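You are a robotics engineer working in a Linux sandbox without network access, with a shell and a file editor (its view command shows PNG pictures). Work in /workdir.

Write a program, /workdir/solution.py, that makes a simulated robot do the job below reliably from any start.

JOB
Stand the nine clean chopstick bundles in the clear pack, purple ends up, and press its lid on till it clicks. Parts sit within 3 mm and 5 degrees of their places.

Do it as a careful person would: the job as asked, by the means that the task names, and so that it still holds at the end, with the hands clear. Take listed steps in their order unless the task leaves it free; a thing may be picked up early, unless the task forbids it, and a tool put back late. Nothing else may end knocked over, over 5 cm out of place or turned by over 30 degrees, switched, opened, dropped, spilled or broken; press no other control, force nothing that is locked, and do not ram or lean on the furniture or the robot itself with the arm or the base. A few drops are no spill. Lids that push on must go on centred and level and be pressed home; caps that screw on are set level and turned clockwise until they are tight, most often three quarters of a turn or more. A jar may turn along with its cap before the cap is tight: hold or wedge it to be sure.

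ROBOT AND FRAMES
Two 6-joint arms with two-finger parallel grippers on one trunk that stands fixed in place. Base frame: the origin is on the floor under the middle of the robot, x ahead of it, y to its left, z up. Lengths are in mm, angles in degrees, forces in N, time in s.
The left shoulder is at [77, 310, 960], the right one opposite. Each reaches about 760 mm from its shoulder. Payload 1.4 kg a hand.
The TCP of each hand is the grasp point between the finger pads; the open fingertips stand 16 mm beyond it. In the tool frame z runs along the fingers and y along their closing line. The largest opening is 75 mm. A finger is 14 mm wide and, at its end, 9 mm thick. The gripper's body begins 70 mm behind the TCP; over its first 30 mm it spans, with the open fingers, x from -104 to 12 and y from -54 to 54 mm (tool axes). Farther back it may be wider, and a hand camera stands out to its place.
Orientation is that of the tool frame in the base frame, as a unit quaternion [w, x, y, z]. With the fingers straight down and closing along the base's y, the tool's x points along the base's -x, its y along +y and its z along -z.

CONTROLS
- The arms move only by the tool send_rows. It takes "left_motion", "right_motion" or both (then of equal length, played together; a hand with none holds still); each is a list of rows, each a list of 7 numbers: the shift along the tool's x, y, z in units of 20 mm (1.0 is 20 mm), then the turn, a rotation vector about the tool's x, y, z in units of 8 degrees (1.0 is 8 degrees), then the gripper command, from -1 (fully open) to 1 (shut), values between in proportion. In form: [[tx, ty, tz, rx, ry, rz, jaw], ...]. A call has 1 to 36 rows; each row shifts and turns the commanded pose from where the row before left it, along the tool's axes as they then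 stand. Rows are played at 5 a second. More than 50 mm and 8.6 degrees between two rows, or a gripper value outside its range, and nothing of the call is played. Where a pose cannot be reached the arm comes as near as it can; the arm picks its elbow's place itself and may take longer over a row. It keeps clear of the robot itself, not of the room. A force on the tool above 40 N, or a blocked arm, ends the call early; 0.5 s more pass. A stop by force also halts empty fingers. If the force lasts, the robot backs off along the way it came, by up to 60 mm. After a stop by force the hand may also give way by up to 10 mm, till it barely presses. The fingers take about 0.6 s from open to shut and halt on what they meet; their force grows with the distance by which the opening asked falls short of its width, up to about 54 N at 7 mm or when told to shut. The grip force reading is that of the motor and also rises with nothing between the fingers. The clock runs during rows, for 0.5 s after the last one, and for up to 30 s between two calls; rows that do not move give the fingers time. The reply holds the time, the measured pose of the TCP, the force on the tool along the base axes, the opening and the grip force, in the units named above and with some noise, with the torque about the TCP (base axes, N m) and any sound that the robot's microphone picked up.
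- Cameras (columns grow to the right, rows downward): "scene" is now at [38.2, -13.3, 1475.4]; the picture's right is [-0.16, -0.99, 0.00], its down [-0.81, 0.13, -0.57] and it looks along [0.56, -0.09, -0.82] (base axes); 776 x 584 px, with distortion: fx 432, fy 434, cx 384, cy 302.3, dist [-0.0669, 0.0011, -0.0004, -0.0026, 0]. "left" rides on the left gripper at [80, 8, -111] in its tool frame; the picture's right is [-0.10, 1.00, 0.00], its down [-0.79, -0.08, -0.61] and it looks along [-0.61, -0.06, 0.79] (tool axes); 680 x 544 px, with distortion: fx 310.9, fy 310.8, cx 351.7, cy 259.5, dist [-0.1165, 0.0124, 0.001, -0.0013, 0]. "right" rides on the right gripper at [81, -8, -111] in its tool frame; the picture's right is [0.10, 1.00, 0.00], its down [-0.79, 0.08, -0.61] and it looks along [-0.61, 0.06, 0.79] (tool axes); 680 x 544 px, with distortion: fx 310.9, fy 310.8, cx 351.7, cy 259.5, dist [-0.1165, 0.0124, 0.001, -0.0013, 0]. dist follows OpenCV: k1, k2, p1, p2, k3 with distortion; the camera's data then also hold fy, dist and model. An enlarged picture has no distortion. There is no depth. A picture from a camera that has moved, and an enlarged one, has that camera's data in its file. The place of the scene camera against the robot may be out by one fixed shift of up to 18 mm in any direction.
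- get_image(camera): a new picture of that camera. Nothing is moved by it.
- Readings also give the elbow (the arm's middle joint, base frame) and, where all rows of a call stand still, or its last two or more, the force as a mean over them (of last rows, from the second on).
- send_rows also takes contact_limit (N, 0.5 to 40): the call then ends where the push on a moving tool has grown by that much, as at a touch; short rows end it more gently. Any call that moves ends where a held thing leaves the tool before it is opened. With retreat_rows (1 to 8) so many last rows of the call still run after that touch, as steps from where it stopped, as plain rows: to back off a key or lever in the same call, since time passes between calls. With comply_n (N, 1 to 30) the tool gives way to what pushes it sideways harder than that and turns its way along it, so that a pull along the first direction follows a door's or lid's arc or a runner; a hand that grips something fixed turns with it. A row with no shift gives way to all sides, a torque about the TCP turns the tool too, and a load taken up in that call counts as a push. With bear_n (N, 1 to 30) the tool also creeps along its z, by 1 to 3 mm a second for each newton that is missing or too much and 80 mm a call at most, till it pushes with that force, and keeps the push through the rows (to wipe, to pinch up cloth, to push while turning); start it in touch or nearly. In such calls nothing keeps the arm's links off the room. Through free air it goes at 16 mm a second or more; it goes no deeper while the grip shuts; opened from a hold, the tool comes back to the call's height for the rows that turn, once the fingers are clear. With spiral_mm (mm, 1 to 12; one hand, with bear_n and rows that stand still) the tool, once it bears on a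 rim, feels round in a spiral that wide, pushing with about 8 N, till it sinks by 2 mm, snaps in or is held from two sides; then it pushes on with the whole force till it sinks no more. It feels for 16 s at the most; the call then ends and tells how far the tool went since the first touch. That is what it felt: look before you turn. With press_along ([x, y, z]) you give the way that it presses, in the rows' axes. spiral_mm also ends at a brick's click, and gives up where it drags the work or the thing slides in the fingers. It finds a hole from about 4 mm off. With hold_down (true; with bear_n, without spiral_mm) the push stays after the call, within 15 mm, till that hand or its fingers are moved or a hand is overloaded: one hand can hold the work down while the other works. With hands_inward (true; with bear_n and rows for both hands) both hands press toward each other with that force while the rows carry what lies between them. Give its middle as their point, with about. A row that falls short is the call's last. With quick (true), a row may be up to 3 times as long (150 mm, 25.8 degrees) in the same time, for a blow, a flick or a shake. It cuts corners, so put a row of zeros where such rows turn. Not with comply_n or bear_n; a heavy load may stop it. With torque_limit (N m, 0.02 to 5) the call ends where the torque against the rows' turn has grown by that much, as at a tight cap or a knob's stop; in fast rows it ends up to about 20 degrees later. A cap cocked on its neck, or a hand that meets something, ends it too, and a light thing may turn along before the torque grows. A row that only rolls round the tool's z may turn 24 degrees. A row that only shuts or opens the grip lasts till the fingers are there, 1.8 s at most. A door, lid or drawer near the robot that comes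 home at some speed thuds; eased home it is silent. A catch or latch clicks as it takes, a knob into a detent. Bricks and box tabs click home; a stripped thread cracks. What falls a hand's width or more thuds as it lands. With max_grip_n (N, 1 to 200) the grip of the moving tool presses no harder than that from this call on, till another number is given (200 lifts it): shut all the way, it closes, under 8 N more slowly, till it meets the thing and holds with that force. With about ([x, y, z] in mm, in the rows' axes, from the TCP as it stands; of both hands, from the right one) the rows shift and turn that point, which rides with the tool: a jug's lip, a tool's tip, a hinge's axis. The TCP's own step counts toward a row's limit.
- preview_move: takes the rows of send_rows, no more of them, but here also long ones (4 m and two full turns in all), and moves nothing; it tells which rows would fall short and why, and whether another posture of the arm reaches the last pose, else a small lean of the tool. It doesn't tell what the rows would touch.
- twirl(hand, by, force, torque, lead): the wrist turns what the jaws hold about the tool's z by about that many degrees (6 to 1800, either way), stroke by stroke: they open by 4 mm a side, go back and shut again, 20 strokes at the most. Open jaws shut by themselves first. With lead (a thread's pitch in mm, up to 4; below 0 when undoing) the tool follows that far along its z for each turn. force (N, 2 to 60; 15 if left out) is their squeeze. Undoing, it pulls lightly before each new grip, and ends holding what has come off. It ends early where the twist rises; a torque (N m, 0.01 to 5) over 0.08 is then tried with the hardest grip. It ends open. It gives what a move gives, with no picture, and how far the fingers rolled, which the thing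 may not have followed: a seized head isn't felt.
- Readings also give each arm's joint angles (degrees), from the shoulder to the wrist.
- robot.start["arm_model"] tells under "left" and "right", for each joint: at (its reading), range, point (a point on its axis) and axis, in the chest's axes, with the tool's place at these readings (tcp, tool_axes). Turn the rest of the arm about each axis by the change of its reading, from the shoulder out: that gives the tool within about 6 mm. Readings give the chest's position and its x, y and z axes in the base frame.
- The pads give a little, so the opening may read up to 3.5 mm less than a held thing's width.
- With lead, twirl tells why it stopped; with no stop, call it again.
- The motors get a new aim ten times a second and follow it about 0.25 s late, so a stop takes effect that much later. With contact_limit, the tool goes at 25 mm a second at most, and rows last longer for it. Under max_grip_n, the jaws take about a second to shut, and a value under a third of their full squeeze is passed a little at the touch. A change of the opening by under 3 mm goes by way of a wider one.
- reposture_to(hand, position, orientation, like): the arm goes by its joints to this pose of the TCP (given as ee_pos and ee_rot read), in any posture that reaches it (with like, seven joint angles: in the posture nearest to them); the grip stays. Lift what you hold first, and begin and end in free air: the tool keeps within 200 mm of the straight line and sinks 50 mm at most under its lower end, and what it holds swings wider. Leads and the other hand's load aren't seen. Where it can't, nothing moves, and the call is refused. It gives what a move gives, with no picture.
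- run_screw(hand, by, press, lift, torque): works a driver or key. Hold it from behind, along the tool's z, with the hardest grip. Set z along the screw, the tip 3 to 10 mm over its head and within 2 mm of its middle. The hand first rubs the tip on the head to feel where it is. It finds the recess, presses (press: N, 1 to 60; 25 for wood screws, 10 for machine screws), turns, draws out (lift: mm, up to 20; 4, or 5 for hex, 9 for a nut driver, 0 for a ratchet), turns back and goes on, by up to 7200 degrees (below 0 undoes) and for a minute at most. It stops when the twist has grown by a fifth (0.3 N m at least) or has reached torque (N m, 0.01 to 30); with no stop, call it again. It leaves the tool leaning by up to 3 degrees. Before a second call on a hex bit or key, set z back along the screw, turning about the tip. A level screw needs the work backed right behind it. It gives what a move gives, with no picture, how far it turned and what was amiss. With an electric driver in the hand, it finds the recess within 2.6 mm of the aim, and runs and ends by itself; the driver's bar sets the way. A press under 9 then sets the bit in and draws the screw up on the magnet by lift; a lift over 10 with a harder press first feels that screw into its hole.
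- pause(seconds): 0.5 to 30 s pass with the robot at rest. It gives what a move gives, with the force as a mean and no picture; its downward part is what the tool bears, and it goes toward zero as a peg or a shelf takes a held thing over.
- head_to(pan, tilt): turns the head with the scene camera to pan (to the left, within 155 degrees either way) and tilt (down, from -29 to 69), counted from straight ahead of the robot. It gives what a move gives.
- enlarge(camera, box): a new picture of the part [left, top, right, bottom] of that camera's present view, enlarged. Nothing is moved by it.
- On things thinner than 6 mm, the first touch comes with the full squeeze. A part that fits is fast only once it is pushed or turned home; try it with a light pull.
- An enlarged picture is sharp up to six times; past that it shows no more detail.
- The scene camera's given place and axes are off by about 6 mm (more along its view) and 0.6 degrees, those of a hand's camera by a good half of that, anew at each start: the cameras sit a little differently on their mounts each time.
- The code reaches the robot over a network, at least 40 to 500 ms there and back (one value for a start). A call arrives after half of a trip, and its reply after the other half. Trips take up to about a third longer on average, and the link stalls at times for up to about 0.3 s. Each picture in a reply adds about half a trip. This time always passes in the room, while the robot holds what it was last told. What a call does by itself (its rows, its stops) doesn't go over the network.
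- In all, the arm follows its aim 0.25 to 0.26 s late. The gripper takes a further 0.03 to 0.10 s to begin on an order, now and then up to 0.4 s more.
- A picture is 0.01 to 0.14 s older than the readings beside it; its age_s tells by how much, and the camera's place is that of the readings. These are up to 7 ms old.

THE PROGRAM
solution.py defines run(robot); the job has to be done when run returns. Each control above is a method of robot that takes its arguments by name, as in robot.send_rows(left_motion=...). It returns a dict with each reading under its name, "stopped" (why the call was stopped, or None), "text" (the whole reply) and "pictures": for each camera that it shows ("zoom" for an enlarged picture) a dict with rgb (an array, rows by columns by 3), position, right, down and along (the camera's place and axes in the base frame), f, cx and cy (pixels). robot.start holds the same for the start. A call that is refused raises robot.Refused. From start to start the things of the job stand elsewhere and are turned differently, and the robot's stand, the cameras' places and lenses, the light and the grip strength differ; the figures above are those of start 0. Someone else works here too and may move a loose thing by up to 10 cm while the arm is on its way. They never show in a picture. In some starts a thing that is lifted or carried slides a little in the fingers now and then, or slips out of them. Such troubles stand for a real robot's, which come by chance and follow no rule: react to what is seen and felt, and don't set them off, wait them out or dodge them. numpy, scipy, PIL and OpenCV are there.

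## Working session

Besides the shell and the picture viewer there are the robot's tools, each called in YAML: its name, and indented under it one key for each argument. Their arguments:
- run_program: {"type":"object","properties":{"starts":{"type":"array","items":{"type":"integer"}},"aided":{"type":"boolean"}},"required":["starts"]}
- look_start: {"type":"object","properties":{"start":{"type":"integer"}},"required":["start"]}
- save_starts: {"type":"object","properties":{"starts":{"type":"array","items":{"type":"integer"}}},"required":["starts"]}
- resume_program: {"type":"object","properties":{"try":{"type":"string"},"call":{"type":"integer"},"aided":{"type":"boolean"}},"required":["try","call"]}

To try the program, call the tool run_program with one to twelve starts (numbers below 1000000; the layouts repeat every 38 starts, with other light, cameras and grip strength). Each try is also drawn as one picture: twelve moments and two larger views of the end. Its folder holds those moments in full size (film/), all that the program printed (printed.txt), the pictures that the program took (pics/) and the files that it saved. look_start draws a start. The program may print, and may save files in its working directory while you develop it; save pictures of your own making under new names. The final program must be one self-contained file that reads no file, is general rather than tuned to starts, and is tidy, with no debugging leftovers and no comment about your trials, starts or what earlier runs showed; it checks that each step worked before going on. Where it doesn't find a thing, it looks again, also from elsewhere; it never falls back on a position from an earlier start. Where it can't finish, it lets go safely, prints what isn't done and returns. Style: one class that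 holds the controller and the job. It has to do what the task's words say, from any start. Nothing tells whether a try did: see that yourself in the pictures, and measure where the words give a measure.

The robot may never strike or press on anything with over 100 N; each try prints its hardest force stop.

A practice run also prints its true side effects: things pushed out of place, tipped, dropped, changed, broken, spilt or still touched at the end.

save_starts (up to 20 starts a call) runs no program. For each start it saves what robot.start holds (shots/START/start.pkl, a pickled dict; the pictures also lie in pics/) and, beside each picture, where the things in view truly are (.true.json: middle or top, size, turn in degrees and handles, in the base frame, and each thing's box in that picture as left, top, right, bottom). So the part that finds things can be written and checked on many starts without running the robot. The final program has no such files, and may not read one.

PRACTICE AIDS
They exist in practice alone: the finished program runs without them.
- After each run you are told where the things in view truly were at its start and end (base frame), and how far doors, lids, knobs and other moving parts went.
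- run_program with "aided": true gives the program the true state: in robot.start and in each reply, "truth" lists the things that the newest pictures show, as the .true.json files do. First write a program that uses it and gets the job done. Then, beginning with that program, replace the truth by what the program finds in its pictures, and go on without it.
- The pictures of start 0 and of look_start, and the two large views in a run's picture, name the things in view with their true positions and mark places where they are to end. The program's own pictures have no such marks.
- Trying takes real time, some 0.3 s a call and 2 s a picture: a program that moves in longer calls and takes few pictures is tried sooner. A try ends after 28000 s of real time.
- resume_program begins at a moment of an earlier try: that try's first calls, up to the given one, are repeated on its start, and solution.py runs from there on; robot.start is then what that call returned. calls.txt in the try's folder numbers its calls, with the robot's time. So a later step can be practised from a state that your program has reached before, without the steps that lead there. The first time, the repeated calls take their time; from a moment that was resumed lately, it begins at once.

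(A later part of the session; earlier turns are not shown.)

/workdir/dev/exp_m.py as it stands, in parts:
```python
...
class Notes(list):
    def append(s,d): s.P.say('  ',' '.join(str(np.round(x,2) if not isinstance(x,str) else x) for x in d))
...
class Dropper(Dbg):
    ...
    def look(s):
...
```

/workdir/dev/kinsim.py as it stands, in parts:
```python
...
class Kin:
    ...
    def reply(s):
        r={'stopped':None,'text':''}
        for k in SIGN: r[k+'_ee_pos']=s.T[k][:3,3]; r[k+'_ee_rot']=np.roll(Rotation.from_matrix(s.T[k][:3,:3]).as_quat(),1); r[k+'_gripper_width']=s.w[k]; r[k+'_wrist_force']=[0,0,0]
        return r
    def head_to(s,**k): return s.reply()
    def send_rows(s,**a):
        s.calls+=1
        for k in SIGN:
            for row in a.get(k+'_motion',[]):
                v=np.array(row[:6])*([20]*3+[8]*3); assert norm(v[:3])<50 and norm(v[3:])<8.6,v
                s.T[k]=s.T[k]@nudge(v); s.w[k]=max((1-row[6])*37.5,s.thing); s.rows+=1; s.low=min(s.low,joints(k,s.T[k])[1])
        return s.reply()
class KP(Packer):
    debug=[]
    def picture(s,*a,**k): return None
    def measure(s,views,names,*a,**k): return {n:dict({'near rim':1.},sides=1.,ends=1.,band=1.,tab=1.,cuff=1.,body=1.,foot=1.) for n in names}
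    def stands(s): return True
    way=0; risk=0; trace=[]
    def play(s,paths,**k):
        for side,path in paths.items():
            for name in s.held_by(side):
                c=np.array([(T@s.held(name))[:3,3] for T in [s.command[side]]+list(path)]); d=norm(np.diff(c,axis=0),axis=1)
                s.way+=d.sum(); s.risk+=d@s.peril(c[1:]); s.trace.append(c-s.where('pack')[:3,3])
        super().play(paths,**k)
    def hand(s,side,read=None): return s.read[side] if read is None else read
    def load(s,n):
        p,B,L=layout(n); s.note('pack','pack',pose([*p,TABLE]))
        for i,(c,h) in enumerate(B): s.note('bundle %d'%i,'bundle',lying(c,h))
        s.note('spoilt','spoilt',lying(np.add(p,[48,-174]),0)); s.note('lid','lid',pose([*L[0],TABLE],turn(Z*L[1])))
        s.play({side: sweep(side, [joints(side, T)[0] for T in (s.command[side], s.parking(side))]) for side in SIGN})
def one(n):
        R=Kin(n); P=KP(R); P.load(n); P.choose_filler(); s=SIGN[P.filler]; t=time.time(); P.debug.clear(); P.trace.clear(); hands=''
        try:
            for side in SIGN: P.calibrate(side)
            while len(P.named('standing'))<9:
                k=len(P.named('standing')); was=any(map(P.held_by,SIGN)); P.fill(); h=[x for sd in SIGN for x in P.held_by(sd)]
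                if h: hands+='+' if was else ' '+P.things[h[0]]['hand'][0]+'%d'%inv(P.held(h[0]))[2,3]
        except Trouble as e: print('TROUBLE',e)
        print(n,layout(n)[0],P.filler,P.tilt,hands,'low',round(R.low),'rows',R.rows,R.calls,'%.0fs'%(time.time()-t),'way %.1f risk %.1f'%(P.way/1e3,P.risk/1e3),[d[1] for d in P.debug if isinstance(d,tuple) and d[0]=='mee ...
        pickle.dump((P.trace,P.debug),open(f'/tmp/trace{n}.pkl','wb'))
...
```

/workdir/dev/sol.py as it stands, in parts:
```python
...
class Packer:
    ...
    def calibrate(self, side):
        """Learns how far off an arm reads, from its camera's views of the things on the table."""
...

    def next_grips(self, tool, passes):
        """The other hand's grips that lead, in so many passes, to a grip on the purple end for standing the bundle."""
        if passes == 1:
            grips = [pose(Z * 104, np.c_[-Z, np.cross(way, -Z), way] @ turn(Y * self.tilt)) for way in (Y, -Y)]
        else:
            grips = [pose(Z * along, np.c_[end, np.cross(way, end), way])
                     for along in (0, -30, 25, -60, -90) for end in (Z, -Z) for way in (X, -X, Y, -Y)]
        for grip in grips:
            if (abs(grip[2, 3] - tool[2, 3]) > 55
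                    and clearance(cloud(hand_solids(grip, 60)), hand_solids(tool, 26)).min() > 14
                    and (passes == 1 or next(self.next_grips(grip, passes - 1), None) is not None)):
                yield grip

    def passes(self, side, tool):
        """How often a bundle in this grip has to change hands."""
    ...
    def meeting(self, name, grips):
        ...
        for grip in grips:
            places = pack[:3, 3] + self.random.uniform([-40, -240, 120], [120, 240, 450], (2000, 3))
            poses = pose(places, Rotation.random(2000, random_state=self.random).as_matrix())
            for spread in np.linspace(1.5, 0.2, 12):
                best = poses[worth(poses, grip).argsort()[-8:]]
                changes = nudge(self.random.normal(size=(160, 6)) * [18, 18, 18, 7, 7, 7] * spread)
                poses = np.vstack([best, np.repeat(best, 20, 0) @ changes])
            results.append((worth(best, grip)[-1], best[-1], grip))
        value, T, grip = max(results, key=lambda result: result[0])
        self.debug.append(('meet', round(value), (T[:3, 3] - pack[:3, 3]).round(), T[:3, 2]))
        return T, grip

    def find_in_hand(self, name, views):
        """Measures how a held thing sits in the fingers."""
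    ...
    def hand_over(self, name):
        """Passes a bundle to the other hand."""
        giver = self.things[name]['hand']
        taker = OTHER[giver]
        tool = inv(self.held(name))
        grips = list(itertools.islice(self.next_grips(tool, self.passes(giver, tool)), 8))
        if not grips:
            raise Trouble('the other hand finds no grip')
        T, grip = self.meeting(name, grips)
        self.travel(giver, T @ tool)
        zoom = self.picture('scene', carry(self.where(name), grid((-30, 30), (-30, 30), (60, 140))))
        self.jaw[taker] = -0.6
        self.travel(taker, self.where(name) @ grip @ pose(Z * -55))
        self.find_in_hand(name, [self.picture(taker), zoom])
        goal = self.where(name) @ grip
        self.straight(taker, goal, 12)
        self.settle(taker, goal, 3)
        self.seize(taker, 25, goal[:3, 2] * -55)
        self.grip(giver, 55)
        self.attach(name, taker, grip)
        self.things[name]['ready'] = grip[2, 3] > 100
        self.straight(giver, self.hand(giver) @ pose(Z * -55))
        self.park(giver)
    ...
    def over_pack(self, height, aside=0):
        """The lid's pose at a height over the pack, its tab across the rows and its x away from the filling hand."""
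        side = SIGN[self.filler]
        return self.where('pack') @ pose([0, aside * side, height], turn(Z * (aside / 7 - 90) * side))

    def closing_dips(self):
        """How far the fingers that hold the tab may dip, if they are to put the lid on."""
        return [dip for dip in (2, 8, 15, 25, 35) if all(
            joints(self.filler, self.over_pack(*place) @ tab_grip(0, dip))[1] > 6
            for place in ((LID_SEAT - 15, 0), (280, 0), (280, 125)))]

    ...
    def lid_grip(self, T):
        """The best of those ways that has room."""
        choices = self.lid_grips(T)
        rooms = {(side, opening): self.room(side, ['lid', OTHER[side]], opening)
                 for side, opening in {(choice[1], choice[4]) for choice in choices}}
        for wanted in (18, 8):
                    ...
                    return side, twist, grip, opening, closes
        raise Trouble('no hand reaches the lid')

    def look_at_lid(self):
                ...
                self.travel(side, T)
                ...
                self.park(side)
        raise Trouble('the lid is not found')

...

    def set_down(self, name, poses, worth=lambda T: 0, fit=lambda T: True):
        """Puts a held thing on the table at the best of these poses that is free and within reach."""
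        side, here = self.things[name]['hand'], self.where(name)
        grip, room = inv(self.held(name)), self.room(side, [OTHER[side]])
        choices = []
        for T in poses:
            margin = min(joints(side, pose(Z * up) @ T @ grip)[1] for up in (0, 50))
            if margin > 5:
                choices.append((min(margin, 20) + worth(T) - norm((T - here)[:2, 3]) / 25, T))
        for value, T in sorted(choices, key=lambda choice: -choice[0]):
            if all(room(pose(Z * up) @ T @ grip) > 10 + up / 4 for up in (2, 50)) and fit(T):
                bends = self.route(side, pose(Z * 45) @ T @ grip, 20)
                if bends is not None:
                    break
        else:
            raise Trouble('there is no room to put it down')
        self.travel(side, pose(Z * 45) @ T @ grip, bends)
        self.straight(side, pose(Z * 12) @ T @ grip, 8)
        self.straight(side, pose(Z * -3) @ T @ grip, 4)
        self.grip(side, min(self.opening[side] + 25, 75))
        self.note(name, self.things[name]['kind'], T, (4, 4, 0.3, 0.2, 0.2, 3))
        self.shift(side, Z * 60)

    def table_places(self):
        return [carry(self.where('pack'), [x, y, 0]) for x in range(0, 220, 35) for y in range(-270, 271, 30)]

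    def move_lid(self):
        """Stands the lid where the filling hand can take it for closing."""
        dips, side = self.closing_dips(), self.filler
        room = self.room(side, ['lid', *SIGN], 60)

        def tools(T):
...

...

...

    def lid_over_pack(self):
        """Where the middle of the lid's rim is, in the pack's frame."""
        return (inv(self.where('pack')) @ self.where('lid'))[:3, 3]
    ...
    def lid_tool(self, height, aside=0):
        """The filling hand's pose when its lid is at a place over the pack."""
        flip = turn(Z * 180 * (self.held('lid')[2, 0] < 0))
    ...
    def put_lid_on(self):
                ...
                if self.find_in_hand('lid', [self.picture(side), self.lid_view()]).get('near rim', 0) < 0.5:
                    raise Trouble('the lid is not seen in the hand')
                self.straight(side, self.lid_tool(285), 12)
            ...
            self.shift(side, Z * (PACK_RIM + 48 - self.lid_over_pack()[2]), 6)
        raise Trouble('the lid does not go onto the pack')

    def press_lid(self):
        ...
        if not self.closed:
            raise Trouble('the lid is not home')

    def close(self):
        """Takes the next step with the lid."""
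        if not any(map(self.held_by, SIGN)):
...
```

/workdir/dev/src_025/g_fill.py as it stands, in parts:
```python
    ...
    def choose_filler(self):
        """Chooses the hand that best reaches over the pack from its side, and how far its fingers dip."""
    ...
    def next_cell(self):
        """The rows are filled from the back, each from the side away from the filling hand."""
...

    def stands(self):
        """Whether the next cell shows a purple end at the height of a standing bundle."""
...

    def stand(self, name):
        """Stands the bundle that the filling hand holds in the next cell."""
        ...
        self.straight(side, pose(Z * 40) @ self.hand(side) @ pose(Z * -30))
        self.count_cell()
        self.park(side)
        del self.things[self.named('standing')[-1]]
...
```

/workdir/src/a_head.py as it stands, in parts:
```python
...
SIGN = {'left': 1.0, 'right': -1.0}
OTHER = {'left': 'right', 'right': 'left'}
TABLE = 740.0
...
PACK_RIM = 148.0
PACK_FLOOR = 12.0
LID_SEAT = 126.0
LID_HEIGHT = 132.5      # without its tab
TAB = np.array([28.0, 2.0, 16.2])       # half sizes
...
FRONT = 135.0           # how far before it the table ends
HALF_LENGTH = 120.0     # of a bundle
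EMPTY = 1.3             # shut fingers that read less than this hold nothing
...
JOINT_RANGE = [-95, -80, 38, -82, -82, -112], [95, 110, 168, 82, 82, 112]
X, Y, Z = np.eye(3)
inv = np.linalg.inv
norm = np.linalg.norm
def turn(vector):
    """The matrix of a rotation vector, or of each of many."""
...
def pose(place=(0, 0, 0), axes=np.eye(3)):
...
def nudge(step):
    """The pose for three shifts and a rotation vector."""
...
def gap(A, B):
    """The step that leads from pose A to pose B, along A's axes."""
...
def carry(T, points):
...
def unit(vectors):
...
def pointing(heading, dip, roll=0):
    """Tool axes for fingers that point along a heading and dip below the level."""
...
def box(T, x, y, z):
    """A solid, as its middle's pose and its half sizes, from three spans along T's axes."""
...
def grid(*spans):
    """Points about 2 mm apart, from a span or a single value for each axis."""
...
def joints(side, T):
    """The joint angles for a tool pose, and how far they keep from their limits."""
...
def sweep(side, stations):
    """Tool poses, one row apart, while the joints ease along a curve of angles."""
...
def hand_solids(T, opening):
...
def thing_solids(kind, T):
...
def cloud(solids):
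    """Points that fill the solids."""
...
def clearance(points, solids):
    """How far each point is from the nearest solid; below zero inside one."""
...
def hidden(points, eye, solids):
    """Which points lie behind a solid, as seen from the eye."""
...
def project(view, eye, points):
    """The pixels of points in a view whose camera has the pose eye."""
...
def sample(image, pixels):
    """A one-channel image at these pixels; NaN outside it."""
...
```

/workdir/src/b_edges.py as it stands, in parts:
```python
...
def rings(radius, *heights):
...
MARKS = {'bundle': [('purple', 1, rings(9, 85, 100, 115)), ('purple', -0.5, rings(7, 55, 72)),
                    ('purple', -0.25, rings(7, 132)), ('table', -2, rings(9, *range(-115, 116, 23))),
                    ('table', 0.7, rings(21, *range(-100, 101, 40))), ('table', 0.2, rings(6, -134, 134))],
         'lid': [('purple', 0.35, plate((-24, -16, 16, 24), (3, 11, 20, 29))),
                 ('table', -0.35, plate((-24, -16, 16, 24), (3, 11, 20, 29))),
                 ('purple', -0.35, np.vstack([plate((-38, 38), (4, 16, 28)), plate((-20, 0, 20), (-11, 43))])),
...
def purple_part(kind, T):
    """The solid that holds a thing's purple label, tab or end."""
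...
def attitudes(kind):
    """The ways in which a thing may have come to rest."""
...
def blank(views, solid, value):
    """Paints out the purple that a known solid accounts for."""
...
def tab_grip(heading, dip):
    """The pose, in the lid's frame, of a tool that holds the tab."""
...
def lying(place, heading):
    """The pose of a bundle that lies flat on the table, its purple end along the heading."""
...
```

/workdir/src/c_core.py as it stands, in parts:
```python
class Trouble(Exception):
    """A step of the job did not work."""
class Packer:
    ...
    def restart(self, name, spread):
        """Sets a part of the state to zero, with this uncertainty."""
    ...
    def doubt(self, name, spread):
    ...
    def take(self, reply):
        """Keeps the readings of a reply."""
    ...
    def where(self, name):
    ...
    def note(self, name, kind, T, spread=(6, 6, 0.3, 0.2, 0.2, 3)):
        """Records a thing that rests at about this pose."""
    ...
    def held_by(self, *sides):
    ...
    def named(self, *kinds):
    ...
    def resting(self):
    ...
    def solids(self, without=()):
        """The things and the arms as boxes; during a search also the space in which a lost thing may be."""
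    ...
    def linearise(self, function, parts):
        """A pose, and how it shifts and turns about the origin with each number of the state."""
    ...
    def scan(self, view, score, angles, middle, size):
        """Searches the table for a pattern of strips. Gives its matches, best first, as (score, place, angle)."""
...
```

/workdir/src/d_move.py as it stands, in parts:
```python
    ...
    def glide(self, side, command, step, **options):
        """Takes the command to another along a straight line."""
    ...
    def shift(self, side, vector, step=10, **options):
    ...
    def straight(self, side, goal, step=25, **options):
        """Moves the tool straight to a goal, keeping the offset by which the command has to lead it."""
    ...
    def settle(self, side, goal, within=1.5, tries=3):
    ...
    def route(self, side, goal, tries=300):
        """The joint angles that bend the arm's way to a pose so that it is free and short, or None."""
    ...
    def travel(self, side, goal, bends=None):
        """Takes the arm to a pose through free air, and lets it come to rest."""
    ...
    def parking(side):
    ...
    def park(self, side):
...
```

```bash
cd /workdir; cat > src/e_survey.py <<'E'

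    # ------------------------------------------------------------------ finding the things

    def shade(self, views, name, layer, points):
        """A layer's values at those of a thing's points that show in the views."""
        points, others, values = carry(self.where(name), points), self.solids(without=[name]), []
        for view in views:
            eye = self.eye(view)
            values += list(sample(view[layer], project(view, eye, points[~hidden(points, eye[:3, 3], others)])))
        return np.array(values)[np.isfinite(values)]

    def new_name(self):
        return next(name for name in map('bundle {}'.format, itertools.count()) if name not in self.things)

    def find_pack(self):
        for pan, tilt in ((-5, 58), (8, 52), (-18, 63)):
            self.take(self.robot.head_to(pan=pan, tilt=tilt))
            self.whole = self.picture('scene')
            for score, place, heading in self.scan(self.whole, pack_pattern, (-6, 0, 6), (450, 0), (500, 800))[:3]:
                self.note('pack', 'pack', pose([*place, TABLE], turn(Z * heading)), (30, 30, 0.3, 0.1, 0.1, 4))
                zoom = self.picture('scene', carry(self.where('pack'), [[-90, -110, 0], [90, 110, PACK_RIM]]))
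                if self.measure([zoom], ['pack'], (8, 5, 3, 2, 2))['pack'].get('grid', 0) > 0.6:
                    return
                del self.things['pack']
        raise Trouble('the pack is not found')

    def find_bundles(self):
        """Finds the bundles that lie flat on the table, and tells the clean ones from the spoilt."""
        pack = self.where('pack')
        views = [self.picture('scene', carry(pack, [[-110, y - 190, 0], [290, y + 190, 0]])) for y in (-290, 0, 290)]
        matches = self.scan(self.whole, bundle_pattern, range(-90, 90, 3), pack[:2, 3] + [80, 0], (620, 1200))
        for score, place, heading in matches[:16]:
            name = self.new_name()
            self.note(name, 'bundle', lying(place, heading))
            ends = [np.mean([0, *self.shade([self.whole], name, 'purple', grid(10, (-7, 7), (85 * end, 115 * end)))])
                    for end in (1, -1)]
            del self.things[name]
            if score > 0.15 and abs(ends[0] - ends[1]) > 0.1 and max(ends) > 0.15:
                self.note(name, 'bundle', lying(place, heading + 180 * (ends[1] > ends[0])), (8, 8, 0.3, 0.2, 0.2, 3))
        shares = self.measure(views, self.resting(), (8, 5, 3, 2, 2))
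        for name in self.named('bundle'):
            face = self.shade(views, name, 'dark', grid(11, (-8, 8), (-112, 30)))
            stains = np.mean(face > np.percentile(face, 20) + 0.3) if len(face) else 1
            sides, band = shares[name].get('sides', 0), shares[name].get('band', 0.5)
            if sides < 0.25:
                del self.things[name]
            elif 4 * stains > sides + band / 2 - 0.5:
                self.things[name]['kind'] = 'spoilt'
        self.spare = len(self.named('spoilt'))

    def visit(self, side, target, headings, dips, distances):
        """Takes a hand to where its camera sees the target ahead of the fingers. Tells whether it could."""
        room = self.room(side)
        for distance, heading, dip in itertools.product(distances, np.multiply(headings, SIGN[side]), dips):
            eye = target - pointing(heading, dip)[:, 2] * distance
            T = pose(eye, pointing(heading, dip + 14)) @ pose(-self.lens[side][:3, 3])
            bends = self.route(side, T) if joints(side, T)[1] > 6 and room(T) > 25 else None
            if bends is not None:
                self.travel(side, T, bends)
                return True
        return False

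    def look_around(self):
        """Views of the table from the head and from several places of each hand, which also show how the arms err."""
        self.whole = self.picture('scene')
        views = [dict(self.whole, eye=self.eye(self.whole))]
        self.searching = True
        for side in SIGN:
            self.grip(side, 4)
            for (x, y, z), headings, dips in LOOKOUTS:
                target = carry(self.where('pack'), [x, y * SIGN[side], z] + self.random.normal(0, 4 * self.setbacks, 3))
                if self.visit(side, target, headings, dips, (380, 430, 480)):
                    view = self.picture(side)
                    self.measure([view], self.resting(), (8, 5, 3, 2), rough=True)
                    views.append(dict(view, eye=self.eye(view)))
            self.park(side)
        self.searching = False
        return views

    def clues(self, view):
        """A view's purple and its bare table; neither is known where something black is in the way."""
        surface = carry(self.where('pack'), grid((-FRONT, 290), (-350, 350), 0)[::23])
        red, dark = (sample(view[layer], project(view, view['eye'], surface)) for layer in ('red', 'dark'))
        bare = red < np.nanmedian(red)
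        red, dark = view['red'] - np.median(red[bare]), view['dark'] - np.median(dark[bare])
        black = ndimage.binary_opening(dark > 0.5, np.ones((15, 15))) & (view['purple'] < 0.25)
        found = {'purple': 2 * view['purple'], 'table': 1.5 - np.maximum(red / 0.05, -dark / 0.25)}
        return dict(view, **{layer: np.float32(np.where(black, np.nan, np.clip(found[layer], 0, 1))) for layer in found})

    def likeness(self, look, kind, pack, poses, stride=1):
        """How much each of these poses looks like a thing of this kind; -1 where none could rest."""
        frame, half = thing_solids(kind, pose())[0]
        middle = (poses @ frame)[:, :3, 3] - pack
        lowest = middle[:, 2] - np.abs(poses[:, 2, :3]) @ half
        support = np.where(norm(middle[:, :2], axis=1) > 130, 45, 270 if kind == 'lid' else 160)
        rests = (lowest > -14) & (lowest < support) & (middle[:, 0] > -FRONT - 10)
        if kind == 'bundle':
            axis = carry(poses, np.linspace(Z * -110, Z * 110, 5)) - pack
            rests &= (np.abs(axis) > [42, 42, 120]).any(2).all(1) | (np.abs(poses[:, 2, 2]) > 0.99)
        values = np.full(len(poses), -1.0)
        values[rests] = sum(weight * look(layer, carry(poses[rests], points[::stride])).mean(1)
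                            for layer, weight, points in MARKS[kind])
        return values

    def candidates(self, clues, kind, count):
        """The poses, found from the purple places in space, that look most like a thing of this kind."""
        pack, fine = self.where('pack')[:3, 3], partial(evidence, clues)
        corner, anchor = pack - [260, 480, 0], purple_part(kind, pose())[0][:3, 3]
        space = np.moveaxis(np.mgrid[0:580:6, 0:940:6, 0:430:6], 0, -1) + corner
        volumes = {layer: fine(layer, space) for layer in ('purple', 'table')}
        spots = space.reshape(-1, 3)[np.argsort(volumes['table'] - volumes['purple'], axis=None)[:6000:3]]

        def coarse(layer, points):
            return ndimage.map_coordinates(volumes[layer], np.moveaxis((points - corner) / 6, -1, 0), order=0)

        seeds = []
        for axes in attitudes(kind):
            poses = pose(spots - axes @ anchor, axes)
            seeds += list(poses[self.likeness(coarse, kind, pack, poses, 5).argsort()[-12:]])
        seeds = np.array(seeds)[np.argsort(-self.likeness(coarse, kind, pack, np.array(seeds)))]
        for _ in range(count):
            T = seeds[0]
            for spread in (1, 1, 1, 0.7, 0.5, 0.3, 0.2):
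                steps = self.random.normal(size=(100, 6)) * np.linspace(0, spread, 100)[:, None] * [4, 4, 4, 3, 3, 3]
                poses = T @ nudge(steps)
                T = poses[self.likeness(fine, kind, pack, poses).argmax()]
            yield T
            seeds = seeds[1:][norm(seeds[1:, :3, 3] - T[:3, 3], axis=1) > 30]

    def hunt(self, clues, kind, count):
        """Records up to so many more things of a kind, however they lie. Gives their names."""
        poses, names = np.array(list(self.candidates(clues, kind, 8 + 2 * count)) if count > 0 else []), []
        for _ in range(count):
            values = self.likeness(partial(evidence, clues), kind, self.where('pack')[:3, 3], poses)
            if values.max() > 0.42:
                names.append('lid' if kind == 'lid' else self.new_name())
                self.note_stray(names[-1], kind, poses[values.argmax()])
                blank(clues, purple_part(kind, poses[values.argmax()]), 0)
                poses = np.delete(poses, values.argmax(), 0)
        return names

    def note_stray(self, name, kind, T):
        """Records a thing at about this pose, and flat on the table if it is nearly so."""
        if kind == 'bundle':
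            across = unit(np.cross(T[:3, 2], Z + 0.02 * X))
            T = pose(T[:3, 3], np.c_[np.cross(across, T[:3, 2]), across, T[:3, 2]])
        frame, half = thing_solids(kind, T)[0]
        axis = np.abs(T[2, :3]).argmax()
        level = turn(np.degrees(np.cross(T[:3, axis] * np.sign(T[2, axis]), Z)))
        laying = pose([*frame[:2, 3], TABLE + half[axis]], level) @ pose(-frame[:3, 3])
        points = cloud([(frame, half)])
        if norm(carry(laying, points) - points, axis=1).max() < 9:
            self.note(name, kind, laying @ T, (4, 4, 0.5, 0.3, 0.3, 2))
        else:
            self.note(name, kind, T, (4, 4, 4, 2, 2, 2))
        self.things[name]['stray'] = True

    def stains(self, views, name):
        """The share of a bundle's white part that is yellow or brown."""
        points = np.vstack([rings(7, *range(-112, -70, 3)), rings(7, *range(-48, 30, 3))])
        warmth = self.shade(views, name, 'warm', points)
        return np.mean(warmth > np.percentile(warmth, 30) + 0.15) if len(warmth) else 1

    def survey(self):
        """Looks the table over, keeps the things that are still in their places and searches for the others."""
        views = self.look_around()
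        clues = [self.clues(view) for view in views]
        for name in self.named('pack', 'standing'):
            blank(clues, purple_part(self.things[name]['kind'], self.where(name)), np.nan)
        for name in self.named('lid', 'bundle', 'spoilt'):
            kind, T = 'lid' if name == 'lid' else 'bundle', self.where(name)
            if self.likeness(partial(evidence, clues), kind, self.where('pack')[:3, 3], T[None])[0] < 0.45:
                del self.things[name]
        for name in self.named('lid', 'bundle', 'spoilt'):
            blank(clues, purple_part(self.things[name]['kind'], self.where(name)), 0)
        found = self.hunt(clues, 'lid', 1 - len(self.named('lid')))
        strays = self.hunt(clues, 'bundle', 9 + self.spare - len(self.named('bundle', 'spoilt', 'standing')))
        if found + strays:
            self.measure(views, found + strays, (6, 4, 3, 2))
        surplus = max(0, len(self.named('bundle', 'standing')) - 9)
        for name in sorted(strays or self.named('bundle'), key=lambda name: -self.stains(views, name))[:surplus]:
            self.things[name]['kind'] = 'spoilt'
E
cat > src/f_pick.py <<'E'

    # ------------------------------------------------------------------ picking up and handing over

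    def check_place(self, name, share):
        """Forgets a thing whose edges do not show where they should, unless searches keep finding it there."""
        if share < 0.35 and self.setbacks < 3:
            raise Trouble('the %s is not where it was' % self.things.pop(name)['kind'])

    def seize(self, side, width, away):
        """Shuts the fingers on something this wide, or else opens them again and backs off."""
        before = self.jaw[side]
        self.grip(side, 0)
        if abs(self.opening[side] - width) > 4.5 or self.opening[side] < EMPTY:
            self.grip(side, 37.5 * (1 - before))
            self.shift(side, away)
            raise Trouble('the %s hand missed' % side)

    def attach(self, name, side):
        """Records that a hand has shut on a thing; the pads have centred and squared it."""
        T = inv(self.hand(side)) @ self.where(name)
        axis = np.abs(T[1, :2]).argmax()
        T = pose(axes=Rotation.align_vectors([Y], [T[:3, axis] * np.sign(T[1, axis])])[0].as_matrix()) @ T
        T[1, 3] = 0
        if name != 'lid' and self.things[name].pop('stray', False) and (self.opening[side] > 24.4) != axis:
            T = T @ pose(axes=turn(Z * 90))
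        self.things[name].update(hand=side, pose=T, ready=False)
        self.restart(name, [2, 0.5, 2, 0.4, 2, 0.4])

    def rise(self, name):
        """How far a thing has to be lifted to come clear of the table, the pack and what stands in it."""
        points = carry(inv(self.where('pack')), cloud(thing_solids(self.things[name]['kind'], self.where(name))))
        over = points[(np.abs(points[:, :2]) < 48).all(1), 2]
        return max(50, (PACK_FLOOR + 2 * HALF_LENGTH if name == 'lid' else PACK_RIM) + 25 - over.min(initial=999))

    def bundle_grips(self, name):
        """The ways to take a resting bundle, easiest first, as (hand, its pose in the bundle's frame, way out)."""
        T, rise, choices = self.where(name), Z * self.rise(name), []
        for roll, way, along, tilt in itertools.product(
                (0, 90, 180, 270), (1, -1), range(-100, 101, 20), (0, 10, 20, 28, 36)):
            face = pose(axes=turn(Z * roll))
            grip, out = face @ pose([8, 0, along], np.c_[way * Z, way * Y, -X] @ turn(Y * -tilt)), (T @ face)[:3, 0]
            if out[2] > -0.4 and (T @ grip)[2, 3] > TABLE + 55 * (1 - out[2]):
                for side, lean in itertools.product(SIGN, (0, 7, -7, 14, -14)):
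                    leant = pose(axes=turn(Z * lean)) @ grip
                    margin = joints(side, pose([out * 0, out * 60, rise]) @ T @ leant)[1].min()
                    if margin > 4:
                        cost = 8 * self.passes(side, grip) + abs(along) / 10 + tilt / 5 + abs(lean) + 200 / margin
                        choices.append((cost + 4 * self.setbacks * self.random.random(), side, leant, out))
        return [choice[1:] for choice in sorted(choices, key=lambda choice: choice[0])]

    def choose_bundle(self):
        """The next bundle, and the easiest way to take it that has room; nothing should lie on it."""
        middle = carry(self.where('pack'), Y * 25 * SIGN[self.filler])
        names = sorted(self.named('bundle'), key=lambda name: abs(self.where(name)[1, 3] - middle[1]))
        loose, fingers, grips = self.named('bundle', 'spoilt'), cloud(hand_solids(pose(), 37.5)), {}
        rooms = {side: self.room(side, [OTHER[side], *loose], 37.5) for side in SIGN}
        for (wanted, between), name in itertools.product(((14, 3), (7, 2), (2, 0), (2, -4)), names):
            T, others = self.where(name), [box(pose(), (0, 1), (0, 1), (0, 1))]
            others += [solid for other in loose if other != name for solid in thing_solids('bundle', self.where(other))]
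            if clearance(carry(pose(Z * 20) @ T, grid(0, 0, (-115, 115))), others).min() < between:
                continue
            if name not in grips:
                grips[name] = self.bundle_grips(name)
            for side, grip, out in grips[name]:
                tools = pose(np.outer((0, 30, 60), out)) @ T @ grip
                if (clearance(carry(tools, fingers), others).min() > between
                        and all(rooms[side](tool) > wanted for tool in tools)):
                    return name, side, grip, out
        raise Trouble('no hand reaches a bundle' if names else 'no clean bundle is found')

    def pick(self):
        name, side, grip, out = self.choose_bundle()
        self.grip(side, 37.5)
        self.travel(side, pose(out * 60) @ self.where(name) @ grip)
        self.doubt(name, [2, 2, 0, 0, 0, 1])
        shares = self.measure([self.picture(side)], self.resting(), (8, 5, 3, 2))[name]
        self.check_place(name, min(shares.get('sides', 1), shares.get('ends', 1), max(shares.values(), default=1)))
        goal, rise = self.where(name) @ grip, self.rise(name)
        self.straight(side, pose(out * 30) @ goal, 10)
        self.settle(side, pose(out * 26) @ goal)
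        self.straight(side, goal, 8)
        self.settle(side, goal, 3, 1)
        self.seize(side, 25, out * 60)
        self.attach(name, side)
        self.shift(side, Z * (rise + 15), 20)

E
python3 - <<'E'
old=open('/workdir/dev/src_025/f_pick.py').read()
rest=old[old.index("    def next_grips("):]
rest=rest.replace("        self.debug.append(('meet', round(value), (T[:3, 3] - pack[:3, 3]).round(), T[:3, 2]))\n","")
rest=rest.replace("        value, T, grip = max(results, key=lambda result: result[0])\n        return T, grip\n","        return max(results, key=lambda result: result[0])[1:]\n")
rest=rest.replace("self.attach(name, taker, grip)","self.attach(name, taker)")
rest=rest.rstrip('\n')+'''

    def set_down(self, name, poses, worth=lambda T: 0, fit=lambda T: True):
        """Puts a held thing on the table at the best of these poses that is free and within reach."""
        side, here = self.things[name]['hand'], self.where(name)
        grip, room = inv(self.held(name)), self.room(side, [OTHER[side]])
        margins = np.min([joints(side, pose(Z * up) @ poses @ grip)[1] for up in (0, 50)], 0)
        choices = [(min(margin, 20) + worth(T) - norm((T - here)[:2, 3]) / 25, T)
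                   for T, margin in zip(poses, margins) if margin > 5]
        for value, T in sorted(choices, key=lambda choice: -choice[0]):
            if all(room(pose(Z * up) @ T @ grip) > 10 + up / 4 for up in (2, 50)) and fit(T):
                bends = self.route(side, pose(Z * 45) @ T @ grip, 60)
                if bends is not None:
                    break
        else:
            raise Trouble('there is no room to put the %s down' % self.things[name]['kind'])
        self.travel(side, pose(Z * 45) @ T @ grip, bends)
        self.straight(side, pose(Z * 12) @ T @ grip, 8)
        self.straight(side, pose(Z * -3) @ T @ grip, 4)
        self.grip(side, self.opening[side] + 18)
        self.note_stray(name, self.things[name]['kind'], T)
        self.shift(side, Z * 70)

    def table_poses(self, name):
        """Poses in which a thing could rest on the table."""
        places = [carry(self.where('pack'), [x, y, 0]) for x in range(0, 220, 35) for y in range(-270, 271, 30)]
        if name == 'lid':
            return np.array([pose(place, turn(Z * heading)) for place in places for heading in range(0, 360, 15)])
        return np.array([lying(place, heading) @ pose(axes=turn(Z * roll))
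                         for place in places for heading in range(0, 360, 30) for roll in (0, 90, 180, 270)])
'''
open('/workdir/src/f_pick.py','a').write(rest)

s=open('/workdir/dev/src_025/g_fill.py').read()
a=s.index("    def stands(self):"); b=s.index("    def stand(self, name):")
s=s[:a]+'''    def expect_in_cell(self):
        name = 'cell %d' % len(self.named('standing'))
        self.note(name, 'bundle', self.where('pack') @ pose([*self.next_cell(), PACK_FLOOR + HALF_LENGTH]))
        return name

    def count_cell(self):
        """Counts the next cell as filled if it shows a purple end at the height of a standing bundle."""
        name = self.expect_in_cell()
        T = self.where(name)
        view = self.picture('scene', carry(T, [[-30, -30, 20], [30, 30, 140]]))
        faces = [project(view, self.eye(view), carry(T, grid(-12, (-8, 8), span))) for span in ((88, 110), (56, 70))]
        band, body = (np.nanmean(sample(view['purple'], pixels)) for pixels in faces)
        if band > 0.2 and band > 2 * body:
            self.things[name]['kind'] = 'standing'
        else:
            del self.things[name]
        return name in self.things

'''+s[b:]
import re
s=re.sub(r" *self\.debug\.append\(.*\n","",s)
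a=s.index("        self.count_cell()\n        self.park(side)")
s=s[:a]+'''        self.expect_in_cell()
        self.park(side)
        if not self.count_cell():
            raise Trouble('the bundle does not stand in its cell')
        self.setbacks = 0

    def fill(self):
        """Takes the next step with the next bundle."""
        held = self.held_by(*SIGN)
        if not held:
            self.pick()
        elif self.held_by(self.filler) and self.things[held[0]]['ready']:
            self.stand(held[0])
        else:
            self.hand_over(held[0])
'''
open('/workdir/src/g_fill.py','w').write(s)

p='/workdir/src/a_head.py'; s=open(p).read()
s=s.replace("X, Y, Z = np.eye(3)\n","""LOOKOUTS = [((30, 150, 30), (-15, -30), (65, 55, 45)),      # targets by the pack, with headings and dips
            ((20, 290, 10), (0, 15, -15), (70, 60, 50)),
            ((30, 120, 60), (-70, -55), (50, 40)),
            ((130, 0, 110), (-40, -30, -50), (45, 35, 55))]
X, Y, Z = np.eye(3)
""")
open(p,'w').write(s)
E
cat > src/h_lid.py <<'E'

    # ------------------------------------------------------------------ closing the pack

    def over_pack(self, height, aside=0):
        """The lid's pose at a height over the pack, its tab across the rows and its x away from the filling hand."""
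        side = SIGN[self.filler]
        return self.where('pack') @ pose([0, aside * side, height], turn(Z * (aside / 7 - 90) * side))

    def closing_dips(self):
        """How far the fingers that hold the tab may dip, if they are to put the lid on."""
        return [dip for dip in (2, 8, 15, 25, 35) if all(
            joints(self.filler, self.over_pack(*place) @ tab_grip(0, dip))[1] > 6
            for place in ((LID_SEAT - 15, 0), (280, 0), (280, 125)))]

    def lid_grips(self):
        """The ways to take the lid, best first, as (hand, its pose in the lid's frame, way out, opening, closes)."""
        T, rise, dips, choices = self.where('lid'), Z * self.rise('lid'), self.closing_dips(), []
        for side, heading, dip, twist in itertools.product(
                SIGN, (0, 90, 180, 270), (2, 8, 15, 25, 35, 50, 65, 80), (0, 10, -10, 20, -20, 30, -30)):
            by_ends, grip = heading % 180 > 0, tab_grip(heading + twist, dip)
            closing = (T @ grip)[:3, 1]
            out = unit(np.cross(np.cross(closing, Z + 0.3 * T[:3, 2]), closing))
            margin = joints(side, pose([out * 0, out * 50, rise]) @ T @ grip)[1].min()
            if margin > 4 and not (by_ends and abs(twist) > 10):
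                closes = side == self.filler and not by_ends and dip in dips
                cost = 60 * (not closes) + 20 * by_ends + abs(twist) + 150 / margin + abs(dip - 12) / 5
                cost += 4 * self.setbacks * self.random.random()
                choices.append((cost, side, grip, out, 75 if by_ends else 36 + abs(twist), closes))
        return [choice[1:] for choice in sorted(choices, key=lambda choice: choice[0])]

    def lid_grip(self):
        """The best of those ways that has room."""
        T, choices = self.where('lid'), self.lid_grips()
        rooms = {(side, opening): self.room(side, ['lid', OTHER[side]], opening)
                 for side, opening in {(choice[0], choice[3]) for choice in choices}}
        for wanted, (side, grip, out, opening, closes) in itertools.product((18, 8, 3), choices):
            if all(rooms[side, opening](pose(out * back) @ T @ grip) > wanted for back in (0, 50)):
                return side, grip, out, opening, closes
        raise Trouble('no hand reaches the lid')

    def look_at_lid(self):
        """Measures the resting lid from the side with a hand's camera."""
        target = carry(self.where('lid'), Z * 85)
        for side in (self.filler, OTHER[self.filler]):
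            if self.visit(side, target, (-60, -50, -70, -35), (30, 40, 50), (330, 380, 280)):
                self.doubt('lid', [3, 3, 0, 0, 0, 2])
                shares = self.measure([self.picture(side)], ['lid'], rough=True)['lid']
                return self.check_place('lid', np.mean(list(shares.values()) or 1))

    def pick_lid(self):
        self.look_at_lid()
        side, grip, out, opening, closes = self.lid_grip()
        self.park(OTHER[side])
        self.grip(side, opening)
        self.travel(side, pose(out * 50) @ self.where('lid') @ grip)
        self.doubt('lid', [1.5, 1.5, 0, 0, 0, 1])
        self.check_place('lid', max(self.measure([self.picture(side)], ['lid'])['lid'].values(), default=1))
        goal, rise = self.where('lid') @ grip, self.rise('lid')
        for back, step in ((32, 6), (12, 4), (0, 3)):
            self.straight(side, pose(out * back) @ goal, step)
        self.settle(side, goal, 3, 1)
        self.seize(side, 2 * TAB[0] if opening == 75 else 2 * TAB[1], out * 50)
        self.attach('lid', side)
        self.things['lid']['ready'] = closes
        self.shift(side, Z * (rise + 15))

    def move_lid(self):
        """Stands the lid where the filling hand can take it for closing."""
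        dips, side = self.closing_dips(), self.filler
        room = self.room(side, ['lid', *SIGN], 60)
        twists = np.tile([0, 15, -15, 28, -28], 2 * len(dips[:2]))
        grips = np.array([tab_grip(heading + twist, dip) for heading in (0, 180) for dip in dips[:2]
                          for twist in twists[:5]])

        def worth(T):
            return 2 * np.max(np.minimum(20, joints(side, T @ grips)[1] - 6) - abs(twists) / 5)

        def fit(T):
            return any(room(tool) > 18 for tool in (T @ grips)[joints(side, T @ grips)[1] > 6])

        self.set_down('lid', self.table_poses('lid'), worth, fit)
        self.park(OTHER[side])

    def lid_over_pack(self):
        """Where the middle of the lid's rim is, in the pack's frame."""
        return (inv(self.where('pack')) @ self.where('lid'))[:3, 3]

    def lid_view(self):
        corners = list(itertools.product((-62, 62), (-62, 62), (-12, 175)))
        return self.picture('scene', carry(self.where('lid'), corners))

    def lid_tool(self, height, aside=0):
        """The filling hand's pose when its lid is at a place over the pack."""
        flip = turn(Z * 180 * (self.held('lid')[2, 0] < 0))
        return self.over_pack(height, aside) @ pose(axes=flip) @ inv(self.held('lid'))

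    def sink_lid(self, height, offset):
        """Lowers the lid's rim, upright and over a place, to a height or onto what stops it. Gives where it got."""
        side, lowest = self.filler, np.inf
        while True:
            rim = self.lid_over_pack()[2]
            if rim < lowest - 3:
                lowest, idle, free = rim, 0, self.command[side]
            if rim < height:
                return rim
            if idle >= 20:
                self.glide(side, free, 10)
                return rim
            sink = 20 if PACK_RIM + 45 < rim < 240 and not idle else 5
            lid, aimed = self.where('lid'), pose([*offset, 0]) @ self.lid_tool(rim) @ self.held('lid')
            goal = pose(Z * -sink) @ lid @ nudge(gap(lid, aimed) * ([0.8] * 3 + [0.4] * 3))
            self.straight(side, goal @ inv(self.held('lid')), 3)
            idle += sink

    def learn_rim(self, height):
        """Corrects the state by the height at which the held lid's rim is felt to be."""
        self.doubt(self.filler + ' play', [2.5] * 3 + [0] * 3)
        T, slopes = self.linearise(lambda: self.where('lid'), ['lid', self.filler, self.filler + ' play'])
        row = np.r_[Z, np.cross(T[:3, 3], Z)] @ slopes
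        gain = self.cover @ row / (row @ self.cover @ row + 0.5)
        self.state += gain * height
        self.cover -= np.outer(gain, row @ self.cover)

    def put_lid_on(self):
        """Slides the held lid over the bundles and onto the pack's neck, and lets go of it."""
        side = self.filler
        for offset in [(0, 0), (0, 0), (0, 0), (-2, 0), (2, 0), (0, -2), (0, 2), (-3, -3), (3, 3), (3, -3), (-3, 3)]:
            rim = self.lid_over_pack()
            if norm(rim[:2]) > 25 or rim[2] > 220:
                self.travel(side, self.lid_tool(285, 125))
                if self.find_in_hand('lid', [self.picture(side), self.lid_view()]).get('near rim', 0) < 0.5:
                    raise Trouble('the lid is not seen in the hand')
                self.straight(side, self.lid_tool(285), 12)
            if self.sink_lid(PACK_RIM + 18, offset) > PACK_RIM + 18:
                self.shift(side, Z * (305 - self.lid_over_pack()[2]), 6)
                continue
            self.doubt('lid', [1.5, 0.5, 1.5, 0.5, 1.5, 0.5])
            self.measure([self.lid_view()], ['lid'])
            rim = self.sink_lid(LID_SEAT + 2, offset)
            if rim < PACK_RIM - 10:
                break
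            self.learn_rim(PACK_RIM - rim)
            self.shift(side, Z * 40, 6)
        else:
            raise Trouble('the lid does not go onto the pack')
        self.grip(side, 34)
        self.note('lid', 'lid', self.over_pack(LID_SEAT + 2), (0.7, 0.7, 3, 1, 1, 1))
        self.straight(side, pose(Z * 50) @ self.hand(side) @ pose(Z * -20))
        self.park(side)

    def press_lid(self):
        """Presses the lid home with the fingertips on both sides of its tab, step by step harder till it clicks."""
        top, choices = self.over_pack(LID_SEAT + LID_HEIGHT), []
        for side, heading, dip in itertools.product(SIGN, range(-180, 180, 20), range(50, 91, 5)):
            T = top @ pose(axes=pointing(heading, dip)) @ pose(Z * -16)
            margin, twist = joints(side, pose([Z * -40, Z * 50]) @ T)[1].min(), abs((heading + 90) % 180 - 90)
            if margin > 3 and twist <= 20:
                choices.append((min(margin, 12) + dip / 2 - twist / 2 + 3 * self.setbacks * self.random.random(), side, T))
        if not choices:
            raise Trouble('no hand reaches over the lid')
        value, side, T = max(choices, key=lambda choice: choice[0])
        self.grip(side, 34)
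        self.travel(side, pose(Z * 50) @ T)
        self.settle(side, pose(Z * 45) @ T, 2)
        self.straight(side, pose(Z * 8) @ T, 6)
        self.settle(side, pose(Z * 6) @ T, 2, 2)
        way, idle = [self.command[side]], np.array(self.reply[side + '_wrist_force'])
        for _ in range(30):
            push = self.reply[side + '_wrist_force'] - idle
            self.debug.append(('press', gap(T, self.hand(side)), push, str(self.clicked)))
            if self.reply['stopped'] or push[2] > (22 if self.clicked else 32):
                break
            error = (T - self.hand(side))[:2, 3]
            self.shift(side, [*0.5 * error + 0.3 * push[:2] * (push[2] > 5), -5], 3, may_stop=True)
            way.append(self.command[side])
        self.glide(side, way[0], 8)
        self.shift(side, Z * 55)
        self.park(side)
        shares = self.measure([self.lid_view()], ['lid'])['lid']
        self.debug.append(('seat', gap(self.over_pack(LID_SEAT), self.where('lid'))))
        self.closed = self.clicked and shares.get('near rim', 0) > 0.5 and self.lid_over_pack()[2] < LID_SEAT + 5
        if not self.closed:
            raise Trouble('the lid is not home')

    def close(self):
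        """Takes the next step with the lid."""
        if 'lid' not in self.things:
            raise Trouble('the lid is not found')
        rim = self.lid_over_pack()
        if self.things['lid']['hand']:
            self.put_lid_on() if self.things['lid']['ready'] else self.move_lid()
        elif norm(rim[:2]) < 12 and rim[2] < PACK_RIM - 8:
            self.press_lid()
        else:
            self.clicked = False
            self.pick_lid()
E
cat > src/i_work.py <<'E'

    # ------------------------------------------------------------------ the whole job

    def prepare(self):
        """Clears the scene camera's view, finds the things and learns how far off the arms read."""
        for side in SIGN:
            self.play(side, sweep(side, [joints(side, T)[0] for T in (self.command[side], self.parking(side))]))
        self.find_pack()
        self.find_bundles()
        self.choose_filler()
        self.survey()

    def clear_hands(self, keep_load):
        """Takes the hands away from what they were at, and puts down what they hold unless they are to keep it."""
        self.searching = False
        for side in sorted(SIGN, key=lambda side: len(self.held_by(side))):
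            for name in self.held_by(side):
                if self.room(side)(self.hand(side)) < 15:
                    self.shift(side, Z * self.rise(name), may_stop=True)
                if not keep_load:
                    self.set_down(name, self.table_poses(name))
            if not self.held_by(side):
                self.grip(side, max(self.opening[side], 38))
                if self.room(side)(self.hand(side)) < 25:
                    self.straight(side, pose(Z * 30) @ self.hand(side) @ pose(Z * -35), 15, may_stop=True)
                self.park(side)

    def recover(self):
        """After a setback: clears the hands and, if they are empty, looks afresh."""
        self.clear_hands(keep_load=self.setbacks % 3)
        if not self.held_by(*SIGN):
            if len(self.named('standing')) < 9:
                self.count_cell()
            self.survey()

    def work(self):
        """Does the job step by step, and recovers from setbacks as long as it makes headway."""
        troubled = False
        while not self.closed and self.setbacks < 10:
            try:
                if 'pack' not in self.things:
                    self.prepare()
                elif troubled:
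                    self.recover()
                troubled = False
                self.fill() if len(self.named('standing')) < 9 else self.close()
            except (Trouble, self.robot.Refused) as trouble:
                print('Setback: %s.' % trouble)
                self.debug.append(('TROUBLE', str(trouble)))
                self.setbacks, troubled = self.setbacks + 1, True
E
dev/mk.sh; cd dev; python3 - <<'E'
s=open('kinsim.py').read()
s=s.replace("def stands(s): return True","""def count_cell(s): s.things[s.expect_in_cell()]['kind']='standing'; return True
    def eye(s,v): return None""")
s=s.replace("def picture(s,*a,**k): return None","def picture(s,*a,**k): s.looks+=1; return {}\n    looks=0")
s=s.replace("""    def play(s,paths,**k):
        for side,path in paths.items():
            for name in s.held_by(side):""","""    def play(s,side,path,**k):
        if True:
            for name in s.held_by(side):""").replace("super().play(paths,**k)","super().play(side,path,**k)")
s=s.replace("s.play({side: sweep(side, [joints(side, T)[0] for T in (s.command[side], s.parking(side))]) for side in SIGN})","for side in SIGN: s.play(side, sweep(side, [joints(side, T)[0] for T in (s.command[side], s.parking(side))]))")
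s=s.replace("for side in SIGN: P.calibrate(side)","hands+='looks %d'%len(P.look_around())")
s=s.replace("s.w[k]=max((1-row[6])*37.5,s.thing)","s.w[k]=(1-row[6])*37.5 or s.thing")
open('kinsim.py','w').write(s)
E
export OMP_NUM_THREADS=1 OPENBLAS_NUM_THREADS=1; time python3 kinsim.py 0 4 7 16 33 21
```

```text
0 (435, -50) left 8 looks 9 r40+ r0+ l0++ l0++ r0+ l-99++ l0++ r0+ r0+ low 5 rows 2413 312 37s way 7.9 risk 23.8 []
4 (435, 50) right 8 looks 9 l-19+ l0+ l0+ r0++ r0++ l0+ l0+ r0++ l0+ low 5 rows 2303 306 40s way 8.1 risk 23.8 []
7 (485, 50) right 8 looks 9 r-39++ l0+ l0+ r0++ l0+ r0++ l0+ r0++ l0+ low 5 rows 2421 314 46s way 8.6 risk 27.5 []
16 (335, -50) left 8 looks 9 r0+ r0+ l0++ l0++ r0+ l0++ r0+ l0++ r0+ low 5 rows 2488 313 57s way 8.8 risk 26.4 []
33 (485, -150) left 2 looks 9 l39++ r0+ l0++ l0++ r0+ l0++ r0+ l0++ r40+ low 2 rows 2520 320 52s way 8.7 risk 26.7 []
21 (485, -100) left 5 looks 9 r40+ l0++ r0+ l0++ r0+ l20++ r0+ l0++ r0+ low 5 rows 2400 312 48s way 9.3 risk 28.9 []
real	2m28.027s
user	4m32.814s
sys	0m6.387s
```

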